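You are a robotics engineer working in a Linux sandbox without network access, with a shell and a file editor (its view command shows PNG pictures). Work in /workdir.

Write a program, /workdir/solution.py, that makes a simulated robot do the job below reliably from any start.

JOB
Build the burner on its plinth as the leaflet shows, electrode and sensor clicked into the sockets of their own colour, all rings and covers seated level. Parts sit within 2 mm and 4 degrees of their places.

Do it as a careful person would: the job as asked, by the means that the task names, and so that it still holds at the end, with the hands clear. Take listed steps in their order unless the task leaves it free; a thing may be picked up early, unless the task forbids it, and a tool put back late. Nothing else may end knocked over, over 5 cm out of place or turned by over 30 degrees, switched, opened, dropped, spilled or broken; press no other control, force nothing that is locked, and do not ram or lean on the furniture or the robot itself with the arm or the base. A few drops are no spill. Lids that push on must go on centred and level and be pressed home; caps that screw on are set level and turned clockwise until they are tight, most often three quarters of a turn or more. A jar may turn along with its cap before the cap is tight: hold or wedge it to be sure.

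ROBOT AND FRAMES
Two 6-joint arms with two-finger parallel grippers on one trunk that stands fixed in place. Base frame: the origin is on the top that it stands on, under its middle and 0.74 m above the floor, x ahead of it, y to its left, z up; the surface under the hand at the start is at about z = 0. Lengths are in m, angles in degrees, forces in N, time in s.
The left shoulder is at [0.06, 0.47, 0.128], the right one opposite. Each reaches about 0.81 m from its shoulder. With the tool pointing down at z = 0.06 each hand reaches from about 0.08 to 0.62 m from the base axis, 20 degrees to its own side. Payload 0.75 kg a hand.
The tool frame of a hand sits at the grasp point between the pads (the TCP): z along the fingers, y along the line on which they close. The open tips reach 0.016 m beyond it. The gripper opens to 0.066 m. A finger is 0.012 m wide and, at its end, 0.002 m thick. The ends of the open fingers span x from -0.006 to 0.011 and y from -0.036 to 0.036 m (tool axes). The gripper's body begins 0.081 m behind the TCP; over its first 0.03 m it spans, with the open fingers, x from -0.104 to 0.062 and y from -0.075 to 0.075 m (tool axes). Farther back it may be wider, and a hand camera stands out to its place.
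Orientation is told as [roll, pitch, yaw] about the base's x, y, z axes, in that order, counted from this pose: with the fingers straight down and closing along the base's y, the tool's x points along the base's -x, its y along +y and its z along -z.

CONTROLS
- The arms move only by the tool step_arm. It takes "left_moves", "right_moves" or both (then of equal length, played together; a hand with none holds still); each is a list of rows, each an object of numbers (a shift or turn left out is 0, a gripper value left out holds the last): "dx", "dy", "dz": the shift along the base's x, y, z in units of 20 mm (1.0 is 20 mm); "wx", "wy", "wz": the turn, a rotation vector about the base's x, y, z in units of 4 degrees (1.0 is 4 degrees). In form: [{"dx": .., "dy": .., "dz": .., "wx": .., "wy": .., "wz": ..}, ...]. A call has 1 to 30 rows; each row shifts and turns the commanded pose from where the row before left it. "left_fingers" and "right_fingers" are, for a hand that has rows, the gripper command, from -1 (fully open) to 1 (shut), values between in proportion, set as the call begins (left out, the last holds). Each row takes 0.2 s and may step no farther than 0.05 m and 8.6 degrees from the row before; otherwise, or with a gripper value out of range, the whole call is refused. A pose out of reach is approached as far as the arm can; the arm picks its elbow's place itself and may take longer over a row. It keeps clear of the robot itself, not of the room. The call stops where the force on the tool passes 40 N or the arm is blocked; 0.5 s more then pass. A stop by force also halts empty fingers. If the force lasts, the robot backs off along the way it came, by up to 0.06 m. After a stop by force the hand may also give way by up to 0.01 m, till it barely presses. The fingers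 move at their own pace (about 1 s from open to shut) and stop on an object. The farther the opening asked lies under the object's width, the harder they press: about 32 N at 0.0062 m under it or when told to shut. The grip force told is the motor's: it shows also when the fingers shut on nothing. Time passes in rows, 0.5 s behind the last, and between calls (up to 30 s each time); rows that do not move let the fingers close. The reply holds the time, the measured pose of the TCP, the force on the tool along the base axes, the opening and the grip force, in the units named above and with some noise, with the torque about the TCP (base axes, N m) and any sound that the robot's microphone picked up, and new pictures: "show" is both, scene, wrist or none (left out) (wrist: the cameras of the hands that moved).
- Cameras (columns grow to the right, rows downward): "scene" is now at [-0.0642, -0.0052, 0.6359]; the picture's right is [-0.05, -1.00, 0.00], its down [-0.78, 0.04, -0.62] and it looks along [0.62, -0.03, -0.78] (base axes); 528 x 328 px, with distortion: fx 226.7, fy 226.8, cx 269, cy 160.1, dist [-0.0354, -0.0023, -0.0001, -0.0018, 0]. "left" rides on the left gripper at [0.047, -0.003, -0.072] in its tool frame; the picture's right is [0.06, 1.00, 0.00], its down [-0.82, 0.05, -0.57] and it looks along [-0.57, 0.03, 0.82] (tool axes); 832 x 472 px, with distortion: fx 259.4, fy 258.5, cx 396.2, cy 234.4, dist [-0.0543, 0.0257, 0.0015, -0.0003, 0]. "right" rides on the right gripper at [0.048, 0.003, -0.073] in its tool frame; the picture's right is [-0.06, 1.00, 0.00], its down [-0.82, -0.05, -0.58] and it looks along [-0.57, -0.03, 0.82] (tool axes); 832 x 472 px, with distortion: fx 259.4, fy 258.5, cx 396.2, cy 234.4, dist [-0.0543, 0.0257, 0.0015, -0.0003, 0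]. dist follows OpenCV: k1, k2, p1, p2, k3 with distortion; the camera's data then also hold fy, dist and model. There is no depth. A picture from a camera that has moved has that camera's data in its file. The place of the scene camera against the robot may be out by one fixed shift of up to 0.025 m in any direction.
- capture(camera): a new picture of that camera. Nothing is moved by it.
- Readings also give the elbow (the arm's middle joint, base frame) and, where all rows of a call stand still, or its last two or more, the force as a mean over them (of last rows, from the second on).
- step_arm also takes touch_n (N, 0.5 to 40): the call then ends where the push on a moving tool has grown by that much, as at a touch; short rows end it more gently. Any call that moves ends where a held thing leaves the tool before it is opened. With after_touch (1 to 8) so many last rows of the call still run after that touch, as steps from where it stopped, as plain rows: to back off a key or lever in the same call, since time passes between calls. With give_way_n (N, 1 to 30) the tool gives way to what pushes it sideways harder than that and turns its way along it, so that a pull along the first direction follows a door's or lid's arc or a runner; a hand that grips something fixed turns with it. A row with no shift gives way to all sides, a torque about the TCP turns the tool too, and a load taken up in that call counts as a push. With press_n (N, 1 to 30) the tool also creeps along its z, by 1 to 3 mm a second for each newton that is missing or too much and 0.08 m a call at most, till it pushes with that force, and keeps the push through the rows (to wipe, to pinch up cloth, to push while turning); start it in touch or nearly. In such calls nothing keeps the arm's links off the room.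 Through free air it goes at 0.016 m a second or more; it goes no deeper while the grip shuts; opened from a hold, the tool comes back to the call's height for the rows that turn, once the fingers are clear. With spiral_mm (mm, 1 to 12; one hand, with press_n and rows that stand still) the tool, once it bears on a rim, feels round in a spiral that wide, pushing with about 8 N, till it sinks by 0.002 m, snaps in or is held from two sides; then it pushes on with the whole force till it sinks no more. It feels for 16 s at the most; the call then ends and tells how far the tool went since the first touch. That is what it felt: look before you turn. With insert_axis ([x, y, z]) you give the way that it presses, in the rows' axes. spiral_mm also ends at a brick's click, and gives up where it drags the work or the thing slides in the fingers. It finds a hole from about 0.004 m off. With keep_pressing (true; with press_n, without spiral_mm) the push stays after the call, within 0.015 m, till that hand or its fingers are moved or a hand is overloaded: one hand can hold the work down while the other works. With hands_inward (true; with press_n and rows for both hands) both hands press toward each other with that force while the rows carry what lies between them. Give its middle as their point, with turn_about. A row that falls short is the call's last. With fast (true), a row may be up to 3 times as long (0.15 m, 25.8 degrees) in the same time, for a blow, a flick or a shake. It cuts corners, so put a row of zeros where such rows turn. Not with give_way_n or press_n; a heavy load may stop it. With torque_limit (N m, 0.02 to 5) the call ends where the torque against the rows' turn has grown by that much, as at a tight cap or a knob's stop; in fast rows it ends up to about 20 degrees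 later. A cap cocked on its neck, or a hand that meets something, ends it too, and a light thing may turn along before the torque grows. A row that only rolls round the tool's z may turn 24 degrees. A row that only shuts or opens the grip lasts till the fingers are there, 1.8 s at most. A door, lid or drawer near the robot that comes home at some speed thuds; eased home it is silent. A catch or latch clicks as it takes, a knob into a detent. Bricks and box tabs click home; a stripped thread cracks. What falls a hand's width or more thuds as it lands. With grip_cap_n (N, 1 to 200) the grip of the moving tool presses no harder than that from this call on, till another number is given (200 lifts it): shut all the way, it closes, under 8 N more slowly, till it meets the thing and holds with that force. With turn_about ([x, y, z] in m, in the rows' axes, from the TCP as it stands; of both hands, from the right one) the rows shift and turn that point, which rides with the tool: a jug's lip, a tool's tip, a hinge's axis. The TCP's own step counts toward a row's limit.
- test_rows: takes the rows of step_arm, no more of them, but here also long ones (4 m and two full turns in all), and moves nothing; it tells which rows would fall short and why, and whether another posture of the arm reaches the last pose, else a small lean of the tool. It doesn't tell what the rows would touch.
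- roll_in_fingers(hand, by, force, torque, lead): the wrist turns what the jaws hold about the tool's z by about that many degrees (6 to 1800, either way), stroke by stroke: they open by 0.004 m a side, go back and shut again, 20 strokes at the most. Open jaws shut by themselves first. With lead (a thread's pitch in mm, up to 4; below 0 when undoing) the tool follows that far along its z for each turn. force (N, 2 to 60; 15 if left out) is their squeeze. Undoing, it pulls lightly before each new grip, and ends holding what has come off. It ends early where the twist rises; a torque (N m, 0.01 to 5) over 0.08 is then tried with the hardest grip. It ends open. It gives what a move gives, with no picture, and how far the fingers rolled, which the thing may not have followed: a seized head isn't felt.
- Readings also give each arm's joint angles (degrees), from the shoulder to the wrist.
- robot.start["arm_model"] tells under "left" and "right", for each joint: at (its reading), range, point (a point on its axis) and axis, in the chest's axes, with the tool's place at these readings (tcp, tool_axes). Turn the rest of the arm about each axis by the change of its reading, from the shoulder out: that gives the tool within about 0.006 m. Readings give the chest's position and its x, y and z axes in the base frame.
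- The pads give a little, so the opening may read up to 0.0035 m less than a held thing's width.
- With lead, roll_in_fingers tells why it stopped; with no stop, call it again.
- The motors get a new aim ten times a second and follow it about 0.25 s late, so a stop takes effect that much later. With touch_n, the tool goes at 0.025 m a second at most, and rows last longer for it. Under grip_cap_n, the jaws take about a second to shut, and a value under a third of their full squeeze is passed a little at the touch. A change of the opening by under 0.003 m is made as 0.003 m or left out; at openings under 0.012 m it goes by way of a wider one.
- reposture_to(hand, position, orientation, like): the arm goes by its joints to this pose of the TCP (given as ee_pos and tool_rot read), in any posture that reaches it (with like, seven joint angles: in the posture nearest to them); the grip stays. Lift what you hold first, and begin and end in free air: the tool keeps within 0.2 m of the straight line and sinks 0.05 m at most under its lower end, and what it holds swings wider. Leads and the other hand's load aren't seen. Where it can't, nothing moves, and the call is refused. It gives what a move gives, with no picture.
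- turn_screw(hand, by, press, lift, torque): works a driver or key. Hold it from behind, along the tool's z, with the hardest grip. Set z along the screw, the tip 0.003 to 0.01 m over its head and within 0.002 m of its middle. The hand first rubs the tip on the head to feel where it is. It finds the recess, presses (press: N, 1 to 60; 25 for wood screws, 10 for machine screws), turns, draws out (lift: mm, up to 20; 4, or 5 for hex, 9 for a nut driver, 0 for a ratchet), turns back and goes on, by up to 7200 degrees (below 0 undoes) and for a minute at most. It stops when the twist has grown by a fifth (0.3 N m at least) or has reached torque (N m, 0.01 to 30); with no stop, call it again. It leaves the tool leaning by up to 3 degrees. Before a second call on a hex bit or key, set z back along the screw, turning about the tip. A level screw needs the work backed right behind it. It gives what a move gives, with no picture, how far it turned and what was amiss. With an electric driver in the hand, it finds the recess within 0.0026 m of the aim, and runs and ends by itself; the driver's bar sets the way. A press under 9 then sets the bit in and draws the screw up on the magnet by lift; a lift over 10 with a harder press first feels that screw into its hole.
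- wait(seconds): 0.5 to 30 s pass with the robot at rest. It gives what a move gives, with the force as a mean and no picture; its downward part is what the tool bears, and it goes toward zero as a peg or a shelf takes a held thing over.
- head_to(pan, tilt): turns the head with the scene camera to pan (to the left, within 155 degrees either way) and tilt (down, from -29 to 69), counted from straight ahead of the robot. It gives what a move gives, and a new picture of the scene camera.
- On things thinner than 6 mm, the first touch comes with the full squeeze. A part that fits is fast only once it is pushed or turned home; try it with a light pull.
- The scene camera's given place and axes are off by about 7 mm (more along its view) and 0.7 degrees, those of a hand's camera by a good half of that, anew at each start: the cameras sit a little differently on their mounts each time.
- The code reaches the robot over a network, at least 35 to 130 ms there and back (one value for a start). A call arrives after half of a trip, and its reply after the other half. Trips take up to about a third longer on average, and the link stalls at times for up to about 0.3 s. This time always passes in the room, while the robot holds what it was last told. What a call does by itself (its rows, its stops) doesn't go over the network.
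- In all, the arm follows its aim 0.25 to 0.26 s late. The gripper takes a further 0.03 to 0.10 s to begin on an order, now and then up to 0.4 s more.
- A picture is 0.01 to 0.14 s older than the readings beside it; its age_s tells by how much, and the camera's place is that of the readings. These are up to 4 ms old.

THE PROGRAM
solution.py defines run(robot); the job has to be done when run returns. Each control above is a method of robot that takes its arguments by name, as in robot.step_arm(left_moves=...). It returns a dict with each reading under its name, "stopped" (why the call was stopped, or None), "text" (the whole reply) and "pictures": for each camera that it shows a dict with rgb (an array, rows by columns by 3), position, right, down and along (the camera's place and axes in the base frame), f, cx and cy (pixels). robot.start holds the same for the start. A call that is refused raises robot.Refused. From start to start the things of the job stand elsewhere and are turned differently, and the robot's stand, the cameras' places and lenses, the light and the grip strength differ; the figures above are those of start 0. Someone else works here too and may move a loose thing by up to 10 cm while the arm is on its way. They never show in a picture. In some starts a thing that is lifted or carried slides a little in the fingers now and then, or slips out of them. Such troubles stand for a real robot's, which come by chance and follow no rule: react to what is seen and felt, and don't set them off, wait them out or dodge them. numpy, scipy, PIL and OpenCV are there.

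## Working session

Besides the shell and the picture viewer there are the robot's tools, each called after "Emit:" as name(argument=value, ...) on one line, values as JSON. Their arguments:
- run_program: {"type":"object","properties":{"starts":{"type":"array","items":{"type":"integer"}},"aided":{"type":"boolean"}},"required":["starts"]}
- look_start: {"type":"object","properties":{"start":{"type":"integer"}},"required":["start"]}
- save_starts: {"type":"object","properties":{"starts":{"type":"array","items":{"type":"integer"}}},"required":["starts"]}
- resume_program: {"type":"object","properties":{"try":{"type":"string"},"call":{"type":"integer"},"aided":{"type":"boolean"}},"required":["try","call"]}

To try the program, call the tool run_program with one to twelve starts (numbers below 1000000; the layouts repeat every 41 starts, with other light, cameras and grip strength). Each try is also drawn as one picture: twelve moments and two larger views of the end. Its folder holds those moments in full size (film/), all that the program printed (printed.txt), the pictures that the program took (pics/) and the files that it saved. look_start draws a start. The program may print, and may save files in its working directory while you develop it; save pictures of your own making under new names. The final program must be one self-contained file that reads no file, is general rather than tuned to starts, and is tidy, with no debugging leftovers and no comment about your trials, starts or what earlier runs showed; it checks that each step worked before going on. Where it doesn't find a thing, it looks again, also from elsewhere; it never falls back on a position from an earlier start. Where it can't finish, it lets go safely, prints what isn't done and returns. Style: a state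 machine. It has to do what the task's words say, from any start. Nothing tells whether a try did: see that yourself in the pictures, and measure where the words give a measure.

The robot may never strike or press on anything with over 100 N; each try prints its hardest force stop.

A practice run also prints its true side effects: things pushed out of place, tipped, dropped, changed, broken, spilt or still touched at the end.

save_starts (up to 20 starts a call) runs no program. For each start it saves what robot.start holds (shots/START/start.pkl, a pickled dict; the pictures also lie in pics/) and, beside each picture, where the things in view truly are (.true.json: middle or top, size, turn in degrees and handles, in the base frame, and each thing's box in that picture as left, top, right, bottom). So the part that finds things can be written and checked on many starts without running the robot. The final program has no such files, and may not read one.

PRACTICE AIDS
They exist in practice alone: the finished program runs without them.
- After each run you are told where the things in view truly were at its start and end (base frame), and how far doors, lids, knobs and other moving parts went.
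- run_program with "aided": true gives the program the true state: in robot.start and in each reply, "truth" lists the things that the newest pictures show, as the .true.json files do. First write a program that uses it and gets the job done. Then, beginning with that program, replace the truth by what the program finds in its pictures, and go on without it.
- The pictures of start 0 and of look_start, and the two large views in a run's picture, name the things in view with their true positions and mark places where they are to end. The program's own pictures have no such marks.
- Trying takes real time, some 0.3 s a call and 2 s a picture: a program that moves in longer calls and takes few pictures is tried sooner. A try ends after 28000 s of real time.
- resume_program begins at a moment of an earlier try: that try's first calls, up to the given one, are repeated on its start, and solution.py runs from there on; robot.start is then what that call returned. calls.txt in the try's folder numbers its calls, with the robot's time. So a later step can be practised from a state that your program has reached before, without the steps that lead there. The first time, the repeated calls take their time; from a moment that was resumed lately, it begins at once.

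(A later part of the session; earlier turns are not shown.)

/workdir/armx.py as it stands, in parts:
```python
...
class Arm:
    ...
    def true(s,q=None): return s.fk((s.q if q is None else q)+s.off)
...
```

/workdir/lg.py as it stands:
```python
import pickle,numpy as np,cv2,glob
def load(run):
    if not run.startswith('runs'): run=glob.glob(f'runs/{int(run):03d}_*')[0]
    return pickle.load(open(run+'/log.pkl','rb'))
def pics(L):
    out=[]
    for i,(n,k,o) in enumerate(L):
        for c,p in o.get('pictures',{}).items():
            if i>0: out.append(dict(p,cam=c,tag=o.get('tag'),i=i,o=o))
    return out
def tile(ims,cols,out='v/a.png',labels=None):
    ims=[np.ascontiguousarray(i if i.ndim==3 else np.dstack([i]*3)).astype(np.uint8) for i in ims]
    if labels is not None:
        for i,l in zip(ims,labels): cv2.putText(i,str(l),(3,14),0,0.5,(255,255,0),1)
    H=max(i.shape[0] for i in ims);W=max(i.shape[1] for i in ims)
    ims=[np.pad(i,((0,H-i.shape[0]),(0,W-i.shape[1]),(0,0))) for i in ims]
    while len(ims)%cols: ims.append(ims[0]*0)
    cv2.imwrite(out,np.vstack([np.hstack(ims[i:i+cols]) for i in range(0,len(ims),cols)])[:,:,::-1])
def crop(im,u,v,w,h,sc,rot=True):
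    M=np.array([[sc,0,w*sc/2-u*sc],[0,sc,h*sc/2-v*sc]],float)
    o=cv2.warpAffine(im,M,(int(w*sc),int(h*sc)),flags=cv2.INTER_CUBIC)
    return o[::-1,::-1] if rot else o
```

Emit:
run_program(starts=[35], aided=true)

```text
start 35: the program ran to its end; ended at 373 s after 385 calls; force stops 4, the hardest at 44 N; side effects: sb head is still touched; picture: runs/011_start35/film.png
truly, at the start (base frame, m): burner plinth middle [0.3, -0.02, 0.023], turned -90.0 degrees; mixing tube middle [0.161, 0.04, 0.017], turned -127.0 degrees; spoked burner head middle [0.41, 0.2, 0.023], turned -50.0 degrees; brass flame ring middle [0.3, 0.325, 0.019], turned -90.0 degrees; black cover ring middle [0.42, -0.24, 0.019], turned 99.0 degrees; small brass crown middle [0.313, -0.357, 0.022], turned -111.0 degrees; small black cover middle [0.284, -0.188, 0.02], turned -108.0 degrees; spark electrode middle [0.435, -0.385, 0.036], turned -90.0 degrees; flame sensor middle [0.375, -0.385, 0.036], turned -90.0 degrees; burner parts board middle [0.34, -0.3, 0.012], turned -90.0 degrees; burner leaflet middle [0.615, 0.055, 0.133], turned -88.0 degrees; burner ring board middle [0.34, 0.26, 0.006], turned -90.0 degrees; teal t-shirt middle [0.245, -0.648, 0.022], its own corners (two of the hem, then the upper outer ends) [[0.268, -0.699, 0.003], [0.239, -0.644, 0.002], [0.307, -0.616, 0.001], [0.13, -0.692, 0.001]], the middle of its top edge [0.21, -0.603, 0.002], 22% lying open
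truly, at the end (base frame, m): burner plinth middle [0.3, -0.02, 0.023], turned -90.0 degrees; mixing tube middle [0.162, 0.047, 0.017], turned -126.0 degrees; spoked burner head middle [0.41, 0.224, 0.13], turned -50.0 degrees; brass flame ring middle [0.295, 0.329, 0.019], turned -100.0 degrees; black cover ring middle [0.414, -0.24, 0.019], turned 105.0 degrees; small brass crown middle [0.312, -0.356, 0.022], turned -112.0 degrees; small black cover middle [0.284, -0.189, 0.02], turned -108.0 degrees; flame sensor middle [0.375, -0.385, 0.036], turned -90.0 degrees; burner ring board middle [0.34, 0.26, 0.006], turned -90.0 degrees; burner parts board middle [0.34, -0.3, 0.012], turned -90.0 degrees; burner leaflet middle [0.615, 0.055, 0.133], turned -88.0 degrees
```

```bash
cd /workdir; cut -c1-210 runs/011_start35/notes.txt | sed 's/  */ /g' | head -150; python -c "
from lg import *
P=pics(load('11'))
print([(i,p['tag'],p['cam'][0]) for i,p in enumerate(P)])"
```

```text
1 1.2 move r [ 0.28 -0.36 0.25] [-1. -0.5 -3.1] [-0.4 0.5 -0.2] [1.3 0.6 2.3] [-0.1 0.2 0.1]
2 2.6 move l [ 0.3 -0.02 0.15] [ 2.5 -1.1 4.2] [-0.5 -0.1 -0. ] [-1.4 2.8 -4.1] [ 1.4 0.8 -0.1]
9 8.1 settle [5.4, 3.6, 5.6, 2.2, 2.9, 2.3, 2.6, 0.6] [ 0.1 -0.3 0.1] [ 0. -0.2 0.1]
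11 10.4 move l [ 0.3 -0.02 0.1 ] [ 1.4 -2.1 3.7] [-0.4 -0.8 -0.1] [-2.8 0.6 -4.8] [ 1. 0.8 -0.1]
15 13.5 settle [5.0, 3.3, 4.4, 1.4, 1.0] [0.2 0.5 0.3] [ 0.2 -0.1 0.1]
17 16.3 move l [ 0.3 -0.02 0.1 ] [-0. -1.5 -9.6] [-0.3 -0.1 -0.1] [-2.3 3.4 -0.6] [1.5 1.3 0. ]
18 17.1 settle [8.0, 0.6] [ 0.2 -0. -0.7] [ 0.1 -0.2 0.1]
20 22.4 move l [ 0.3 -0.02 0.1 ] [-0.5 -1. 12.1] [-0.4 0.9 -0. ] [ -0.4 4.3 -10.4] [ 1.7 0.6 -0.1]
28 28.7 settle [10.1, 3.2, 1.4, 1.5, 1.6, 1.2, 1.6, 1.5, 1.3] [ 0.4 0.5 -1.4] [ 0.3 0.1 -0. ]
30 31.8 move l [ 0.28 -0.02 0.1 ] [ 1.1 -0.6 -5.7] [ 0.6 -0.4 0. ] [-2.5 3.8 -9.5] [1.8 0.8 0.2]
32 33.3 settle [4.8, 4.2, 0.9] [ 0.2 -0. 1. ] [ 0.3 -0.2 0.4]
34 35.0 move l [ 0.31 -0.02 0.1 ] [-2.6 -0.9 3.5] [ 0.2 -0.1 -0.4] [-4. 2.4 -5.7] [ 0.9 0.8 -0.3]
42 41.9 settle [5.5, 4.6, 2.3, 2.6, 5.4, 2.1, 5.1, 5.8, 13.0] [ 1.4 -1.6 15.6] [-1.8 -1.3 -0.1]
44 45.0 move l [0.28 0.36 0.25] [ 0.5 1.1 -8.8] [0.7 0.9 0.4] [0.4 0.8 7.4] [-0. 0.1 -0. ]
45 46.8 move r [ 0.435 -0.385 0.12 ] [3.9 0.7 7.5] [ 0.3 -1.2 -0.2] [-3.1 0.1 -1.7] [-0.2 1. 0.1]
46 48.0 grip 0.03 0.0299 0.1 None
47 48.7 settle [4.0, 1.0] [-1.4 0. 0.5] [ 0.2 -1. 0.1]
49 50.2 move r [ 0.435 -0.385 0.047] [2. 0.5 3.2] [ 0.1 -0.8 0.1] [-2.5 -0. -0.4] [-0.2 1. 0.1]
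57 56.7 settle [4.0, 1.2, 3.4, 2.5, 3.0, 1.5, 4.4, 2.8, 1.6] [ 0.4 0.2 -1.9] [-0.3 0.3 0.1]
59 58.0 grip 0 0.0083 27.0 None
61 59.8 move r [ 0.435 -0.385 0.15 ] [-4.4 -1.4 -1. ] [-0.3 0.6 -0.1] [-4.6 -0.7 -7. ] [-0.3 1.5 0. ]
63 62.7 move r [ 0.33 -0.03 0.22] [-3.6 -3.4 3.8] [1.3 0.5 0.2] [-1.3 -1.9 7.2] [ 0.1 0.1 -0.2]
68 66.7 settle [2.5, 2.7, 1.9, 1.2, 1.1, 0.9] [ 0.4 -0.7 -1.8] [ 0.6 -0.7 -0.1]
69 70.3 move l [0.294 0.069 0.235] [ 1.4 -1.6 10.5] [-1.4 -0.5 0.6] [-2.1 3. 0.6] [ 1.1 0.4 -0.6]
70 71.3 move l [0.315 0.012 0.235] [-0.3 1.2 4.2] [ 0.1 -0.5 0.1] [-2.7 2.7 1.5] [ 0.6 0.6 -0.7]
72 72.7 move l [0.294 0.069 0.185] [-1.7 0.1 -1.5] [-0.2 0.1 -0.4] [-1.2 2.4 1.7] [ 1. 0.5 -0.5]
73 73.7 move l [0.315 0.012 0.185] [ 0.2 -2.3 5.8] [-0.2 -0.3 -0. ] [-2.1 4.9 -1.4] [ 1.1 0.4 -0.7]
76 75.5 move l [0.263 0.153 0.235] [-2. 0.7 -9.4] [ 0.9 -0.1 -0.2] [-0.4 2.6 5.4] [ 0.4 0.7 -0.6]
77 78.3 move r [ 0.435 -0.385 0.13 ] [ 5.1 3.9 -8.8] [-1.3 -0.6 -0.1] [-2.9 1.5 -1.5] [-0.4 1.4 0.3]
78 79.7 move r [ 0.435 -0.384 0.07 ] [1.2 3.7 1.1] [-0.2 -0. 0.1] [-1.5 -1.6 0.2] [-0.1 1.1 0.2]
86 85.9 settle [7.8, 1.9, 1.8, 1.3, 1.4, 1.2, 1.4, 1.4, 1.6] [ 0.1 -0.4 0.6] [-0.2 0.9 0.3]
87 86.9 move r [ 0.435 -0.384 0.05 ] [-2.6 -0.6 -7.8] [-0.2 1.6 -0. ] [0.7 0.7 8.5] [ 0.3 -0.5 -0.1]
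88 88.3 !! stopped in row 1 (right hand): the held thing left the tool; the commanded pose is now the measured one ['stopped in row 1 (right hand): the held thing left the tool; the commanded pose is now the me
95 94.0 settle [6.5, 9.4, 2.1, 1.3, 1.4, 1.3, 1.3, 1.2, 1.4] [ 0.6 -0.3 0.2] [ 0. 0.7 -0.1]
96 95.2 grip 0.03 0.0299 0.1 None
97 97.0 move r [ 0.435 -0.385 0.15 ] [-0.7 -0.9 1.9] [-0. 0.4 0.1] [1.6 0.3 3.9] [ 0.2 -0.7 -0. ]
98 98.2 grip 0.066 0.0659 0.0 None
100 99.8 move r [ 0.313 -0.357 0.12 ] [-0.8 0.5 -5.3] [-0.6 -0.2 0.3] [ 2.6 -0.4 7.8] [ 0.6 -0.3 -0.6]
101 100.6 grip 0.066 0.0659 0.0 None
104 103.0 settle [8.3, 1.9, 1.2, 0.4] [-0.2 0.2 -0.5] [-0.3 0.2 0.1]
106 104.7 move r [ 0.313 -0.357 0.036] [3.1 1.2 2.9] [ 0.2 -0.3 -0.1] [2. 0.2 9.4] [ 0.9 -0.3 -0.1]
114 110.9 settle [6.6, 6.1, 1.1, 1.9, 1.9, 1.4, 2.4, 1.9, 1.2] [0.1 0.6 1.5] [-0.1 0.2 0. ]
116 112.7 grip 0 0.0421 26.8 None
118 114.5 move r [ 0.313 -0.357 0.15 ] [-1.4 -0.1 0.1] [-0.1 0.3 0.1] [0.2 0.2 7. ] [ 0.8 -0.4 0.2]
120 117.4 move r [ 0.33 -0.03 0.22] [-1.7 -1.5 14.1] [ 1.6 -0.2 -0. ] [ 1.9 -0.6 5.1] [ 0.4 -0.8 0.1]
122 119.0 settle [4.7, 4.0, 0.7] [-1.3 0.1 -0.7] [ 0.5 -0.1 0.1]
123 120.1 move l [0.294 0.069 0.235] [ 0.1 -1.2 10.7] [-1. -0.5 0. ] [-1.7 4.9 0.3] [ 0.9 0.8 -0.7]
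124 121.1 move l [0.315 0.012 0.235] [-4.4 2.5 7.1] [-0.6 -1.1 -0.1] [-0. 6.3 -0.5] [ 1.1 1.2 -0.7]
126 122.6 move l [0.294 0.069 0.185] [-1.3 3.2 -0.4] [-0.2 0.2 -0.4] [ 0.7 3. -0.3] [ 1.4 1.2 -0.5]
127 123.6 move l [0.315 0.012 0.185] [-0.4 -0. 5.9] [-0.3 -0.1 0.1] [ 0.5 3.5 -0.3] [ 1.3 0.8 -0.7]
130 125.4 move l [0.263 0.153 0.235] [-1.5 2.3 -2.6] [ 0.6 0.1 -0.4] [2. 1.2 2.4] [ 0.6 0.7 -0.3]
131 128.1 move r [ 0.313 -0.357 0.13 ] [ 2.7 3.9 -20.4] [-1.9 0.6 0.4] [ 1.8 1. -1.3] [-0.3 1.7 -0. ]
132 129.6 move r [ 0.312 -0.357 0.053] [ 2.1 2.2 -6.6] [-0.9 1.3 -0.4] [3.5 0.4 8.1] [ 0.8 -0. 0.4]
138 134.3 settle [13.8, 4.6, 1.3, 4.0, 6.3, 2.4, 0.8] [-0. -0.4 0.6] [-0.1 0.4 -0.1]
139 135.3 move r [ 0.312 -0.357 0.033] [-0.9 -0.4 -0.3] [-0. 0.2 0. ] [-2.1 -1. 5.3] [0.5 0.4 0.1]
140 136.1 settle [1.9, 0.6] [-0.3 0. -0.3] [0. 0. 0.1]
141 137.2 grip 0.066 0.0659 0.0 None
142 139.0 move r [ 0.313 -0.357 0.15 ] [-2.7 -1.2 -1.2] [-0.3 0.8 -0. ] [ 0.3 -0.1 5.3] [ 0.8 -0.3 0. ]
143 139.8 grip 0.066 0.0659 0.0 None
145 141.4 move r [ 0.284 -0.188 0.12 ] [-0.6 1.6 3.3] [1.4 0.1 0.1] [ 1.5 -3.7 5.2] [-0.3 -0.7 0.1]
146 142.2 grip 0.066 0.0659 0.2 None
149 144.6 settle [5.7, 1.6, 1.3, 0.5] [ 0.1 -0.8 -0.5] [0.4 0. 0.2]
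151 146.2 move r [ 0.284 -0.188 0.031] [1.2 1. 2.9] [ 0.3 -0.4 -0.1] [ 1.9 -0.6 6.8] [-0.6 -0.9 0.1]
157 151.0 settle [3.2, 2.2, 1.8, 2.1, 4.4, 2.7, 0.5] [-0.1 0.3 0.1] [-0.1 -0.1 0.1]
159 152.8 grip 0 0.0479 26.7 None
161 154.6 move r [ 0.284 -0.188 0.15 ] [-2.1 -1.9 0.8] [-0.1 0.1 0.4] [ 1.3 -1.4 1.7] [-0.8 -0.7 0.2]
163 156.5 move r [ 0.33 -0.03 0.22] [-0.7 -1.6 9.5] [ 0.2 -0.4 -0. ] [ 2.3 -0.2 -7.3] [-1. -0.5 0. ]
165 158.0 settle [3.2, 2.2, 0.8] [-0.9 -1.4 -1.6] [-0.3 0.1 -0.1]
166 159.2 move l [0.294 0.069 0.24 ] [1.2 0.3 7. ] [-0.9 -0.5 0.1] [ 1.1 2. -0.3] [ 1. 0.9 -0.4]
167 160.2 move l [0.315 0.012 0.24 ] [-0.6 -1.3 5.6] [-1. -0.5 0. ] [ 0.7 3.3 -3.2] [ 1.5 1.3 -0.7]
169 161.4 move l [0.294 0.069 0.19 ] [-1.4 1.4 -3. ] [ 0.1 0.4 -0.3] [ 1.6 1.7 -1.1] [ 1.6 1.1 -0.5]
170 162.4 move l [0.315 0.012 0.19 ] [ 1.9 -2.4 5.2] [-0.1 -0.3 0.1] [-0.9 4.1 -5.6] [ 1.8 1.1 -0.8]
173 164.2 move l [0.263 0.153 0.24 ] [-2.1 2.8 -9.1] [ 1.1 0.2 -0.4] [1.3 1.2 2.8] [ 0.7 0.9 -0.4]
174 166.1 move r [ 0.284 -0.188 0.13 ] [-1.9 1.7 -4.6] [0. 0.1 0.2] [ 1.8 -0.3 4.6] [-0.4 -0.7 0.3]
175 167.6 move r [ 0.284 -0.188 0.051] [0.3 1.5 1.8] [ 0.4 -0.1 0.2] [ 1.9 -0.9 4.5] [-0.6 -0.7 0.2]
178 170.0 settle [6.8, 4.8, 1.5, 1.0] [ 0.2 -0.5 0.6] [-0.2 0.5 -0. ]
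179 170.9 move r [ 0.284 -0.188 0.031] [1. 0.5 0.2] [-0. -0.2 -0.1] [ 1.3 -1.2 5.1] [-0.8 -0.7 0. ]
180 171.7 settle [2.2, 0.5] [ 0.2 -0.1 0.2] [-0.2 -0. -0.1]
181 172.7 grip 0.066 0.0659 0.0 None
182 174.5 move r [ 0.284 -0.188 0.15 ] [-1. -1.7 -0.1] [-0.2 0.4 0.1] [2. 0.3 4.8] [-0.4 -0.9 0. ]
183 175.2 grip 0.066 0.0659 0.0 None
185 176.9 move r [ 0.42 -0.24 0.08] [1.8 2. 4.3] [ 0.3 -0.8 -0.3] [-0. -0.9 3.1] [-0.6 -0.5 0.2]
187 178.0 move r [ 0.42 -0.292 0.12 ] [-2.8 -1.3 -0.9] [-0.4 0.1 0. ] [2.7 1.3 4.1] [-0.3 -0.7 0.1]
188 179.1 grip 0.045 0.045 0.0 None
190 180.7 settle [7.1, 1.5, 0.6] [ 0.9 0.2 -1.9] [ 0. -0.3 -0.2]
192 182.3 move r [ 0.42 -0.292 0.031] [2.4 0.7 1.6] [ 0. -0.3 0.1] [2.5 0.3 4.8] [-0.2 -0.5 -0. ]
200 188.7 settle [4.9, 4.5, 2.2, 3.7, 2.6, 1.6, 1.8, 1.3, 1.4] [0.4 0.2 0.3] [-0.6 0.3 0.4]
202 189.9 grip 0 0.0202 27.2 None
204 191.8 move r [ 0.42 -0.292 0.15 ] [-0.9 -0.4 4. ] [ 0.2 -0.4 0.3] [ 1.5 0.8 -0. ] [-0.4 0. -0.1]
206 194.2 move r [ 0.33 -0.03 0.22] [-0.4 -1.4 8.5] [ 0.7 0.2 -0.3] [ 2.8 1. -6. ] [-0.7 -0.1 -0. ]
207 195.0 settle [2.8, 0.7] [-1. -0.9 0.1] [0.2 0.2 0. ]
208 195.8 move l [0.266 0.146 0.24 ] [ 1.6 -1. 4.7] [-0.6 -0.3 0.2] [-0.4 2.4 -1.3] [ 1.3 1.1 -0.6]
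209 196.8 move l [0.287 0.089 0.24 ] [-2.1 0.1 3.7] [-0.3 -0.4 0.3] [ 0.7 3.6 -1.1] [ 1.2 1.2 -0.9]
211 198.0 move l [0.266 0.146 0.19 ] [-0.3 1. -7.2] [ 0.2 0.5 -0.5] [ 1.5 1.7 -1.1] [ 1.9 1.3 -0.5]
212 199.0 move l [0.287 0.089 0.19 ] [ 0.2 -1.9 0.8] [ 0.3 -0.2 0.1] [ 1.3 3.6 -1.8] [ 1.6 1.5 -0.6]
215 200.7 move l [0.235 0.23 0.24 ] [-0.3 1.5 -7.8] [ 1.3 0.7 -0.2] [2.3 1.7 4.2] [ 0.5 1.2 -0.5]
216 203.1 move r [ 0.42 -0.292 0.13 ] [ 2.5 1.4 -12.9] [-0.9 0.2 -0.2] [ 0.7 2.4 -6.8] [-1.2 1.2 0.3]
217 204.7 move r [ 0.42 -0.292 0.051] [ 1.3 3. -6.9] [-0.6 0.9 0.1] [2.1 1.5 3.2] [-0.4 -0.1 0.3]
225 210.9 settle [14.0, 6.1, 6.3, 2.9, 1.6, 1.6, 1.4, 1.4, 3.2] [ 0. -1.6 -1. ] [-0.5 -0.2 0.1]
226 212.1 move r [ 0.42 -0.292 0.031] [-0.8 -1.5 -3.4] [-0.4 -0. 0. ] [-0.9 -0.5 3.3] [-0.2 0.1 -0. ]
234 218.3 settle [3.3, 3.3, 3.4, 3.4, 3.5, 3.5, 2.9, 3.3, 3.0] [-0.8 -1.3 0.5] [-0.3 0.5 -0.1]
235 219.1 grip 0.045 0.0446 0.8 stopped in row 1 (right hand): the force on the tool passed its limit at 40 N (the readings are from after the stop); the commanded pose is now the measured one
236 221.1 !! None ['stops so far: 1, the hardest at 40 N']
236 221.1 move r [ 0.42 -0.292 0.15 ] [-1.8 0.2 3.9] [-0.2 -0.3 -0.1] [ 8.9 10.4 20.6] [ 1.8 -3.3 0.4]
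237 222.4 grip 0.066 0.0659 0.0 None
239 226.1 !! None ['stops so far: 1, the hardest at 40 N']
239 226.1 move l [0.28 0.36 0.25] [-2. -0.4 5. ] [ 0.8 -0.5 -0.9] [2.9 0.9 0.6] [-0.4 1.4 0. ]
240 227.9 !! None ['stops so far: 1, the hardest at 40 N']
240 227.9 move r [ 0.28 -0.36 0.25] [-1.6 -0.8 -7.1] [-0.3 0.8 0.3] [11.6 11.6 27.4] [ 2.3 -4.3 0.4]
241 230.7 !! None ['stops so far: 1, the hardest at 40 N']
241 230.7 move l [0.161 0.04 0.12 ] [-2.4 -4.9 6.5] [-1.2 0.1 -0.5] [ 4.1 5.5 -3.6] [0.4 1.6 0.3]
242 231.7 grip 0.06 0.0601 0.1 None
243 232.4 !! None ["left hand out of reach, approached as far as the arm can: row 1 (row 1: the arm would meet the robot's body; short by 0.018 m and 1.0 degrees)", 'stops so far: 1, the hardest at 40 N']
244 233.2 !! None ["left hand out of reach, approached as far as the arm can: row 1 (row 1: the arm would meet the robot's body; short by 0.014 m and 1.0 degrees)", 'stops so far: 1, the hardest at 40 N']
245 234.0 !! None ["left hand out of reach, approached as far as the arm can: row 1 (row 1: the arm would meet the robot's body; short by 0.016 m and 1.0 degrees)", 'stops so far: 1, the hardest at 40 N']
246 234.8 !! None ["left hand out of reach, approached as far as the arm can: row 1 (row 1: the arm would meet the robot's body; short by 0.017 m and 1.0 degrees)", 'stops so far: 1, the hardest at 40 N']
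247 235.5 !! None ["left hand out of reach, approached as far as the arm can: row 1 (row 1: the arm would meet the robot's body; short by 0.019 m and 1.0 degrees)", 'stops so far: 1, the hardest at 40 N']
248 236.3 !! None ["left hand out of reach, approached as far as the arm can: row 1 (row 1: the arm would meet the robot's body; short by 0.021 m and 1.0 degrees)", 'stops so far: 1, the hardest at 40 N']
249 237.1 !! None ["left hand out of reach, approached as far as the arm can: row 1 (row 1: the arm would meet the robot's body; short by 0.021 m and 1.0 degrees)", 'stops so far: 1, the hardest at 40 N']
250 237.9 !! None ["left hand out of reach, approached as far as the arm can: row 1 (row 1: the arm would meet the robot's body; short by 0.023 m and 2.0 degrees)", 'stops so far: 1, the hardest at 40 N']
250 237.9 settle [4.5, 4.5, 4.5, 4.5, 4.5, 4.4, 4.4, 4.4, 4.4] [ -1.9 -2.5 -13.2] [-1.3 0.2 -0.5]
252 239.7 !! None ['stops so far: 1, the hardest at 40 N']
252 239.7 move l [0.161 0.04 0.036] [-0.4 -0.7 -2.7] [-0.1 0.1 -0.1] [ 30.5 19.9 140.7] [-2.7 -2.7 5. ]
253 240.5 !! None ['stops so far: 1, the hardest at 40 N']
254 241.3 !! None ['stops so far: 1, the hardest at 40 N']
255 242.1 !! None ['stops so far: 1, the hardest at 40 N']
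256 242.8 !! None ['stops so far: 1, the hardest at 40 N']
257 243.6 !! None ['stops so far: 1, the hardest at 40 N']
258 244.4 !! None ['stops so far: 1, the hardest at 40 N']
259 245.2 !! None ['stops so far: 1, the hardest at 40 N']
260 245.9 !! None ['stops so far: 1, the hardest at 40 N']
260 245.9 settle [2.2, 3.2, 1.4, 2.4, 2.7, 1.1, 1.5, 3.3, 3.3] [-1.5 -0.7 -0.6] [0.4 0.1 0. ]
262 247.2 grip 0 0.0256 27.0 None
264 249.1 !! None ['stops so far: 1, the hardest at 40 N']
264 249.1 move l [0.161 0.04 0.15 ] [-1.3 2.1 1.8] [-0.1 0. -0. ] [ 33.3 18.3 136.7] [-2.7 -2.6 5.3]
266 250.9 !! None ['stops so far: 1, the hardest at 40 N']
266 250.9 move l [0.33 0.03 0.22] [0.1 4.6 1.4] [ 1. -1.9 -0.4] [ 29.2 14.7 147.5] [-4.7 -1.5 5.5]
267 251.7 !! None ['stops so far: 1, the hardest at 40 N']
268 252.7 !! None ['stops so far: 1, the hardest at 40 N']
269 253.5 !! None ['stops so far: 1, the hardest at 40 N']
269 253.5 settle [2.3, 1.7, 3.2, 0.6] [-0.6 -0.4 -1.5] [-0.4 -0.3 0.2]
270 256.9 !! None ['stops so far: 1, the hardest at 40 N']
270 256.9 move r [ 0.294 -0.069 0.232] [-0.1 0.4 11.8] [ 0.3 -3.7 -1.5] [ 9.2 10.1 26.8] [ 3.2 -1.5 1.9]
271 257.9 !! None ['stops so far: 1, the hardest at 40 N']
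271 257.9 move r [ 0.315 -0.012 0.232] [ 0.1 -0.5 13.6] [ 0.8 -1.3 -0.5] [ 7.9 8.8 24.7] [ 3.5 -1. 2.4]
273 259.3 !! None ['stops so far: 1, the hardest at 40 N']
273 259.3 move r [ 0.294 -0.069 0.182] [-3. -1.6 1.7] [0.5 0.2 0.2] [10.4 10.7 23.1] [ 3. -1. 2.2]
274 260.2 !! None ['stops so far: 1, the hardest at 40 N']
274 260.2 move r [ 0.315 -0.012 0.182] [ 2.2 1.3 10.3] [ 0.3 -0.5 -0.2] [ 7.7 8.8 20.2] [ 3.2 -1.2 2.6]
277 262.0 !! None ['stops so far: 1, the hardest at 40 N']
[(0, 'plinth', 'l'), (1, 'plinth', 'l'), (2, 'plinth', 'l'), (3, 'plinth', 'l'), (4, 'plinth', 'l'), (5, 'plinth', 'l'), (6, 'over pin', 'r'), (7, 'at pin', 'r'), (8, 'shut pin', 'r'), (9, 'held pin', 'r'), (10, 'side pin', 'l'), (11, 'side pin', 'l'), (12, 'held2 pin', 'r'), (13, 'after pin', 'r'), (14, 'over crown', 'r'), (15, 'at crown', 'r'), (16, 'shut crown', 'r'), (17, 'held crown', 'r'), (18, 'side crown', 'l'), (19, 'side crown', 'l'), (20, 'held2 crown', 'r'), (21, 'after crown', 'r'), (22, 'over cover', 'r'), (23, 'at cover', 'r'), (24, 'shut cover', 'r'), (25, 'held cover', 'r'), (26, 'side cover', 'l'), (27, 'side cover', 'l'), (28, 'held2 cover', 'r'), (29, 'after cover', 'r'), (30, 'x', 'r'), (31, 'over black', 'r'), (32, 'at black', 'r'), (33, 'shut black', 'r'), (34, 'held black', 'r'), (35, 'side black', 'l'), (36, 'side black', 'l'), (37, 'held2 black', 'r'), (38, 'after black', 'r'), (39, 'over tube', 'l'), (40, 'at tube', 'l'), (41, 'shut tube', 'l'), (42, 'held tube', 'l'), (43, 'side tube', 'r'), (44, 'side tube', 'r'), (45, 'held2 tube', 'l'), (46, 'after tube', 'l'), (47, 'over brass', 'l'), (48, 'at brass', 'l'), (49, 'shut brass', 'l'), (50, 'held brass', 'l'), (51, 'side brass', 'r'), (52, 'side brass', 'r'), (53, 'held2 brass', 'l'), (54, 'after brass', 'l'), (55, 'over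 head', 'l'), (56, 'at head', 'l'), (57, 'shut head', 'l'), (58, 'held head', 'l'), (59, 'side head', 'r'), (60, 'side head', 'r'), (61, 'held2 head', 'l'), (62, 'after head', 'l')]
```

```bash
cd /workdir && grep -v "stops so far: 1, the hardest at 40 N'\]$" runs/011_start35/notes.txt | awk '$1>277' | grep -E "grip|stopped" | cut -c1-260 ; grep -E "^88 " runs/011_start35/notes.txt | cut -c1-700; python -c "
from lg import *
P=pics(load('11'))
tile([crop(P[i]['rgb'],400,170,400,260,1.4) for i in (10,11,18,19,26,27,35,36,43,44,51,52)],3,labels=[10,11,18,19,26,27,35,36,43,44,51,52])
"
```

```text
289 273.8 grip 0.06 0.0594 0.0 None
291 276.6 grip 0.066 0.0655 0.2 None
294 280.4 grip 0.045 0.0446 0.1 None
306 289.6 grip 0 0.0122 27.3 None
338 319.8 grip 0.045 0.0454 0.1 None
340 322.7 grip 0.066 0.0659 0.1 None
343 325.6 grip 0.04 0.04 0.0 None
350 331.4 !! stopped in row 1 (left hand): the force on the tool passed its limit at 40 N (the readings are from after the stop); the commanded pose is now the measured one ['stops so far: 2, the hardest at 40 N', 'stopped in row 1 (left hand): the force on th
353 334.0 !! stopped in row 1 (left hand): the force on the tool passed its limit at 40 N (the readings are from after the stop); the commanded pose is now the measured one ['stops so far: 3, the hardest at 40 N', 'stopped in row 1 (left hand): the force on th
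356 336.5 !! stopped in row 1 (left hand): the force on the tool passed its limit at 44 N (the readings are from after the stop); the commanded pose is now the measured one ['stops so far: 4, the hardest at 44 N', 'stopped in row 1 (left hand): the force on th
358 337.8 grip 0 0.0162 26.8 None
360 339.6 !! stopped in row 4 (left hand): the held thing left the tool; the commanded pose is now the measured one ['stops so far: 4, the hardest at 44 N', 'stopped in row 4 (left hand): the held thing left the tool; the commanded pose is now the measured one
382 364.6 grip 0.04 0.0166 0.0 None
384 372.5 grip 0.066 0.0169 0.2 None
88 88.3 !! stopped in row 1 (right hand): the held thing left the tool; the commanded pose is now the measured one ['stopped in row 1 (right hand): the held thing left the tool; the commanded pose is now the measured one']
```

View /workdir/v/a.png

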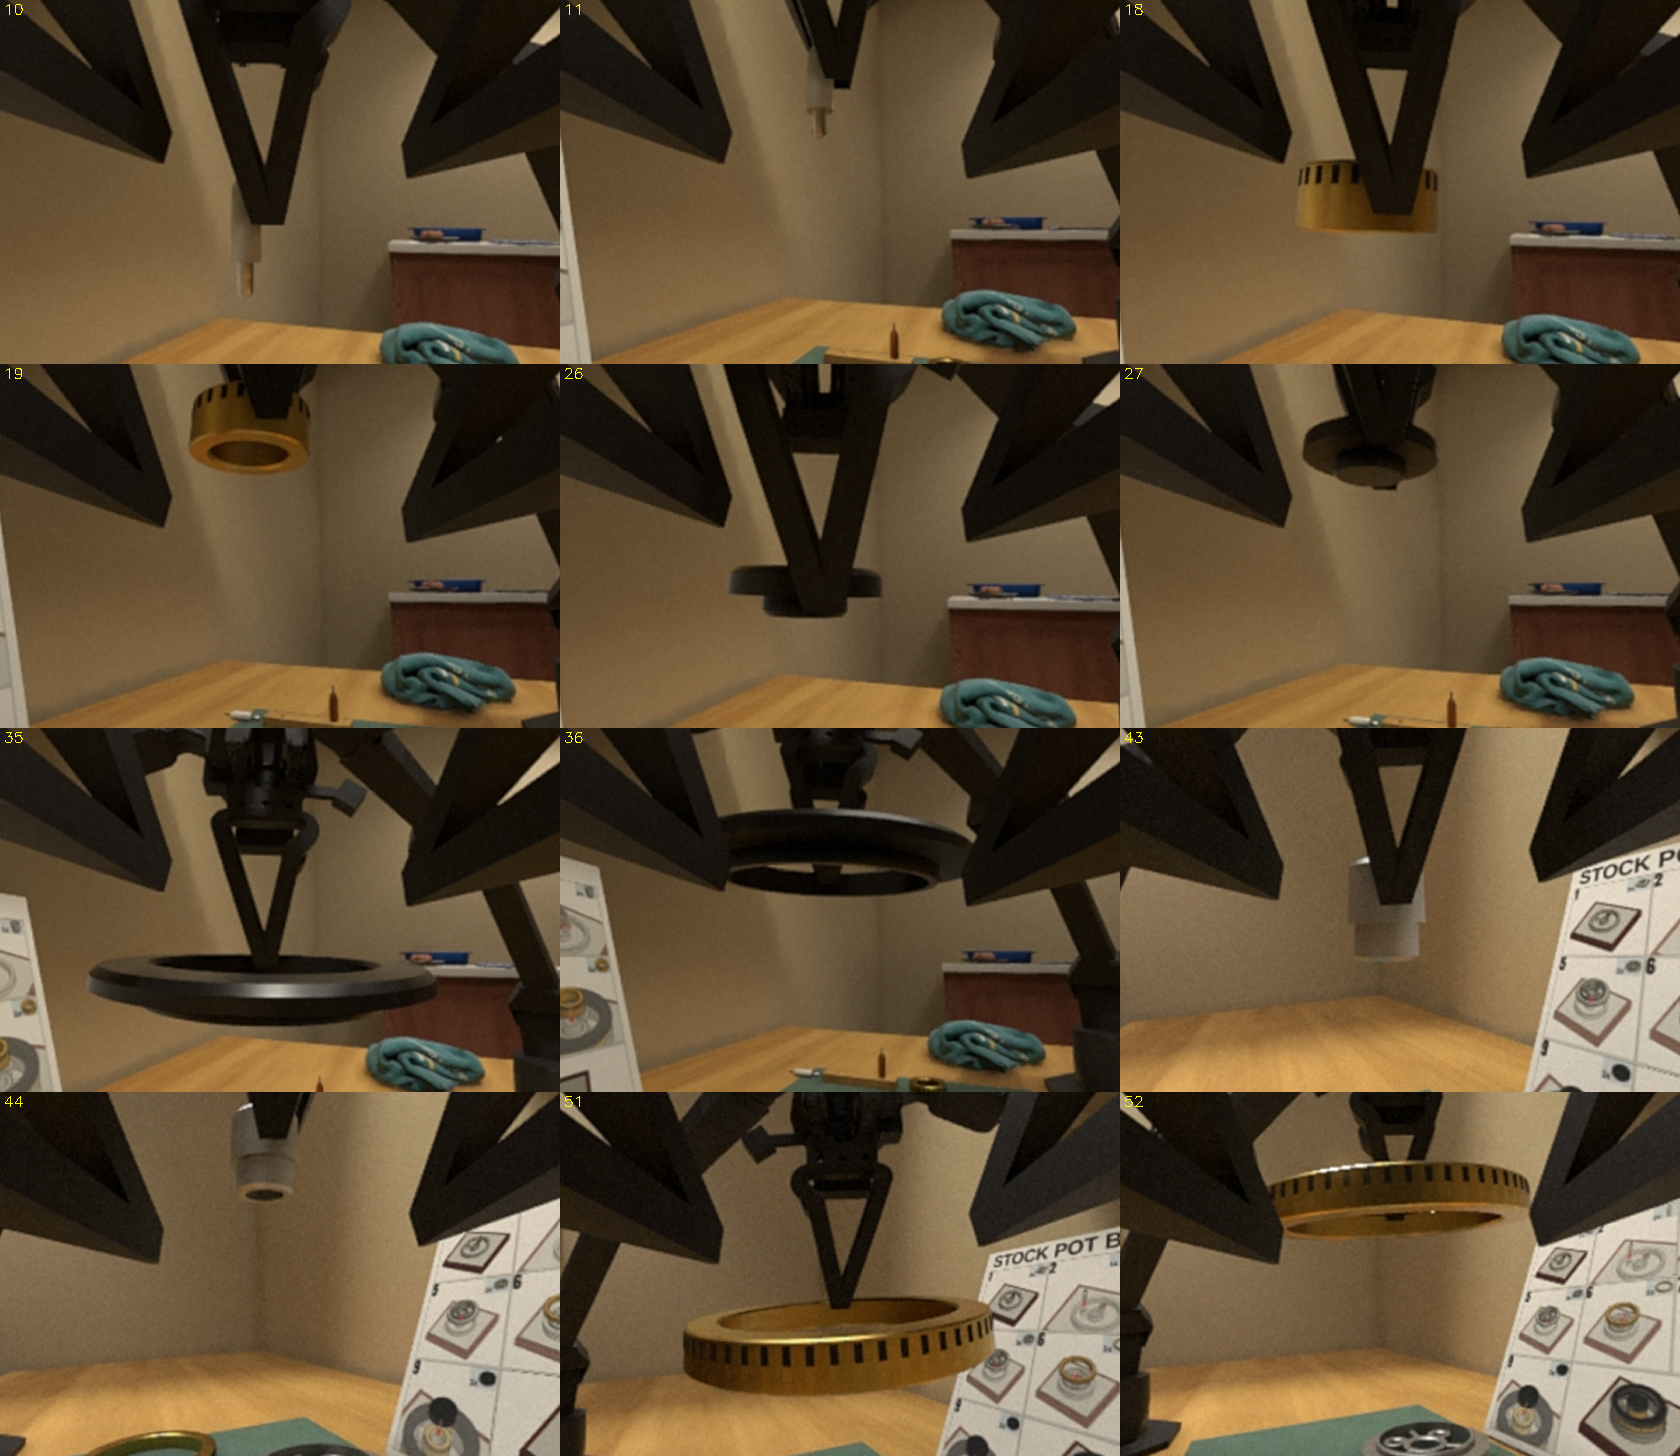

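```bash
cd /workdir && python -c "
from lg import *
P=pics(load('11'))
I=(7,8,9,12,16,17,24,25,33,34,41,42,49,50,55,56,57,58,59,60)
tile([crop(P[i]['rgb'],400,170,400,280,1.05) for i in I],4,labels=I)
"
```

```text
(no output)
```

View /workdir/v/a.png

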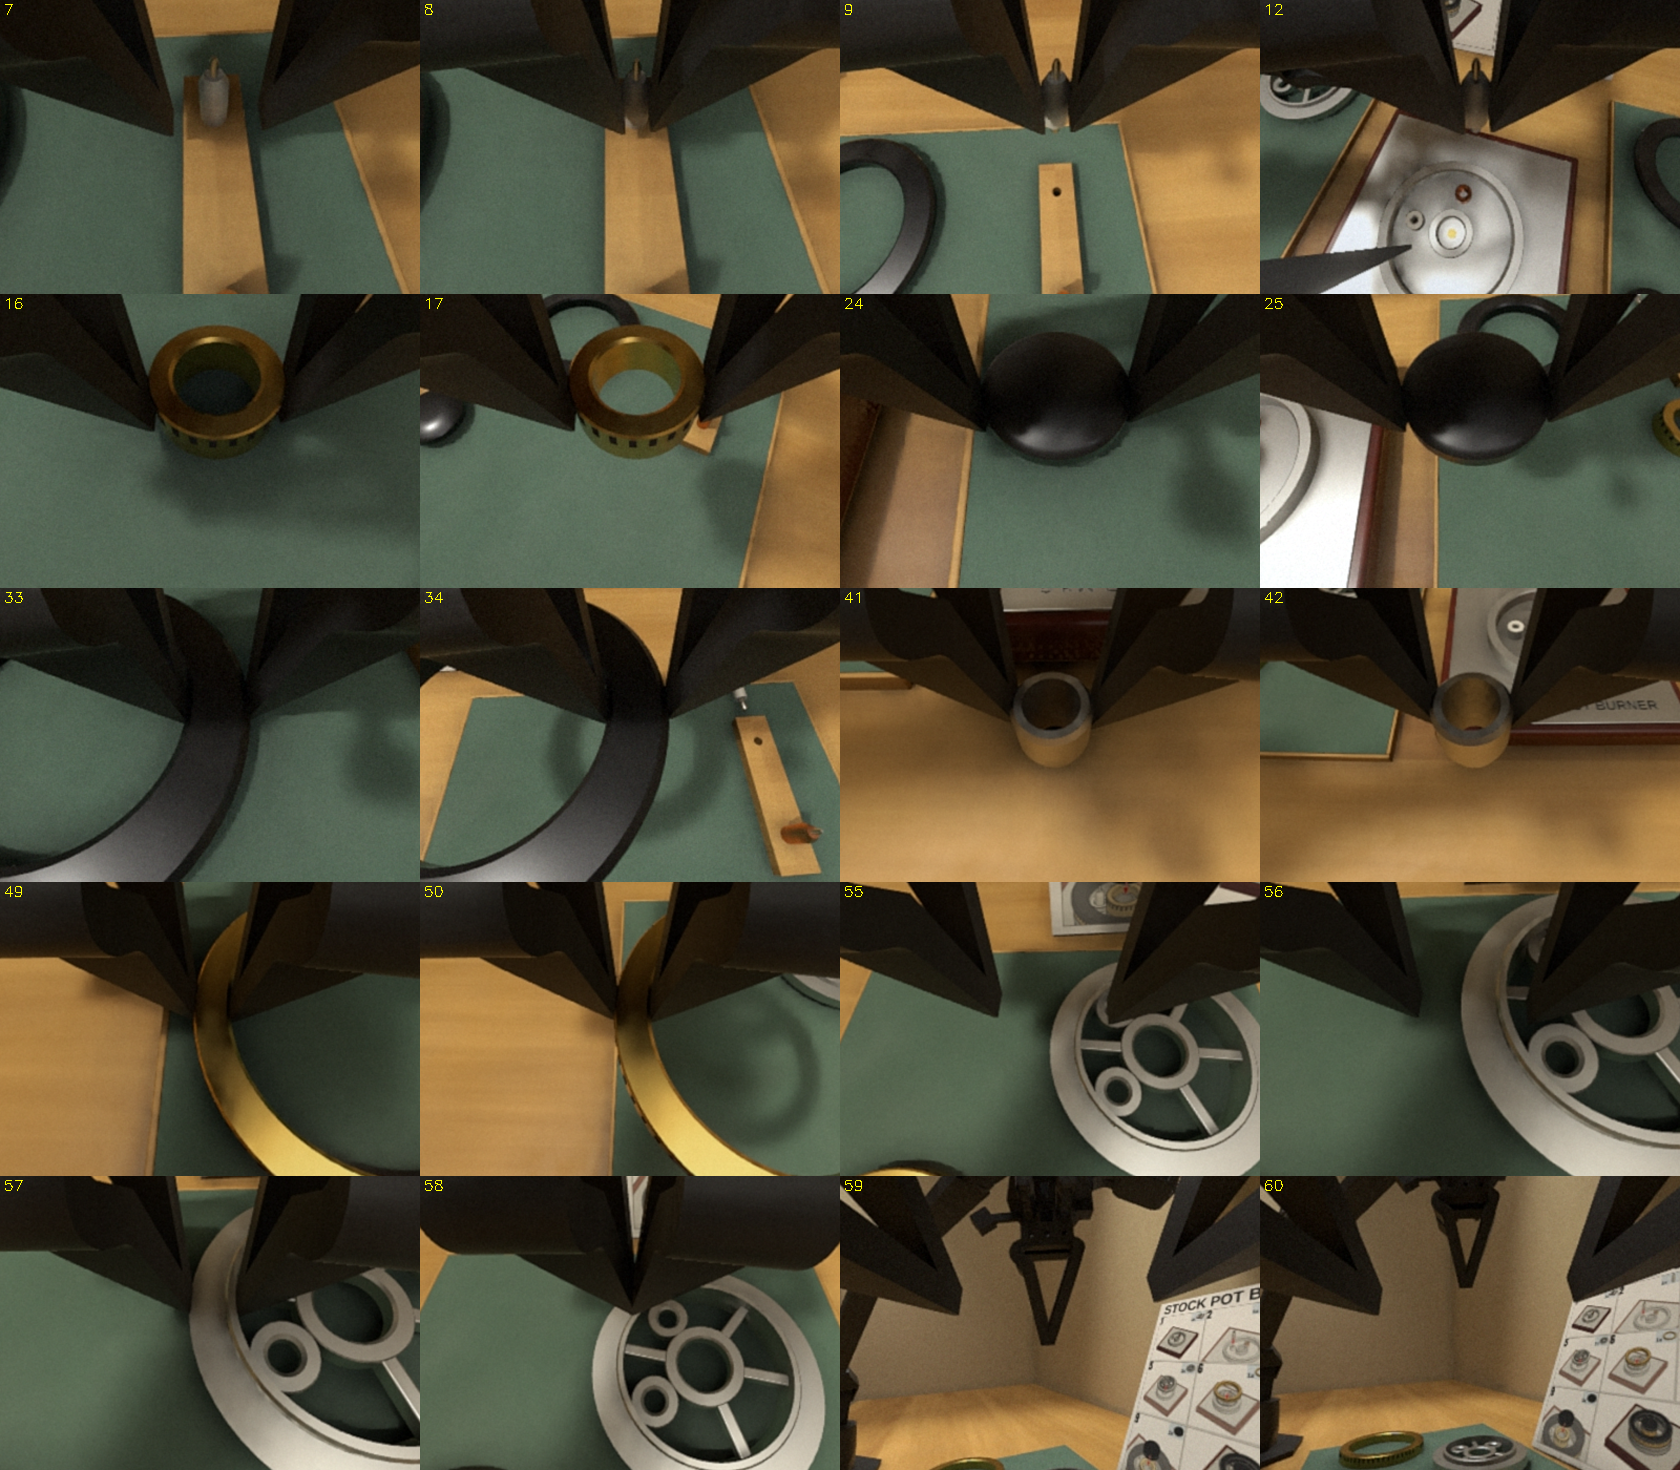

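```bash
cd /workdir && python -c "
from lg import *
P=pics(load('11'))
g=lambda im:(255*(im/255.)**.5).astype(np.uint8)
tile([g(P[i]['rgb']) for i in (1,6,12,31)],2,labels=[1,6,12,31])
for i in (1,6,12,31): print(P[i]['o']['state'][P[i]['cam']+'_opening'])
"; python - <<'EOF'
import json
for s in range(41):
    th={}
    for c in ('scene','left','right'):
        for t in json.load(open(f'/workdir/shots/{s}/pics/000_{c}.true.json'))['things']: th[t['name']]=t
    print(s,[(n.split()[-1] if 'ring' not in n else n.split()[0],t['tilt']) for n,t in th.items() if t.get('tilt')], [tuple(th[n]['centre'][:2]) for n in('spark electrode','flame sensor') if n in th],end='; ')
EOF
```

```text
0.0659
0.0299
0.0083
0.045
0 [] [(0.435, -0.385), (0.375, -0.385)]; 1 [] [(0.435, -0.385), (0.375, -0.385)]; 2 [('brass', 11)] [(0.435, -0.385), (0.375, -0.385)]; 3 [] [(0.419, -0.378), (0.359, -0.379)]; 4 [] [(0.435, -0.435), (0.375, -0.435)]; 5 [] [(0.435, -0.385), (0.375, -0.385)]; 6 [('brass', 10), ('crown', 18), ('cover', 13)] [(0.373, -0.428)]; 7 [] [(0.435, -0.385), (0.375, -0.385)]; 8 [] [(0.435, -0.385), (0.375, -0.385)]; 9 [] [(0.435, -0.385), (0.375, -0.385)]; 10 [] [(0.435, -0.385), (0.375, -0.385)]; 11 [] [(0.435, -0.385), (0.375, -0.385)]; 12 [] [(0.435, -0.385), (0.375, -0.385)]; 13 [] [(0.435, -0.435), (0.375, -0.435)]; 14 [('brass', 10)] [(0.435, -0.485), (0.375, -0.485)]; 15 [] [(0.435, -0.385), (0.375, -0.385)]; 16 [('brass', 12), ('black', 9)] [(0.414, -0.392), (0.354, -0.389)]; 17 [('crown', 30), ('cover', 11)] [(0.435, -0.385), (0.375, -0.385)]; 18 [('brass', 11), ('crown', 20), ('cover', 30)] [(0.435, -0.385), (0.375, -0.385)]; 19 [('crown', 30)] [(0.435, -0.385), (0.375, -0.385)]; 20 [('tube', 90), ('brass', 9)] [(0.435, -0.385), (0.375, -0.385)]; 21 [] [(0.435, -0.385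), (0.375, -0.385)]; 22 [] [(0.435, -0.385), (0.375, -0.385)]; 23 [] [(0.435, -0.485), (0.375, -0.485)]; 24 [('brass', 10)] [(0.435, -0.435), (0.375, -0.435)]; 25 [] [(0.435, -0.385), (0.375, -0.385)]; 26 [('cover', 13)] [(0.435, -0.385), (0.375, -0.385)]; 27 [] [(0.435, -0.385), (0.375, -0.385)]; 28 [('cover', 13)] [(0.435, -0.435), (0.375, -0.435)]; 29 [] [(0.435, -0.385), (0.375, -0.385)]; 30 [('brass', 11), ('cover', 10)] [(0.426, -0.405), (0.366, -0.404)]; 31 [] [(0.428, -0.381), (0.368, -0.38)]; 32 [] [(0.435, -0.385), (0.375, -0.385)]; 33 [('brass', 11)] [(0.435, -0.385), (0.375, -0.385)]; 34 [('brass', 11)] [(0.435, -0.385), (0.375, -0.385)]; 35 [] [(0.435, -0.385), (0.375, -0.385)]; 36 [('brass', 9)] [(0.42, -0.37), (0.36, -0.37)]; 37 [('brass', 10)] [(0.435, -0.385), (0.375, -0.385)]; 38 [] [(0.435, -0.385), (0.375, -0.385)]; 39 [('cover', 13)] [(0.435, -0.385), (0.375, -0.385)]; 40 [] [(0.435, -0.385), (0.375, -0.385)]; 
```

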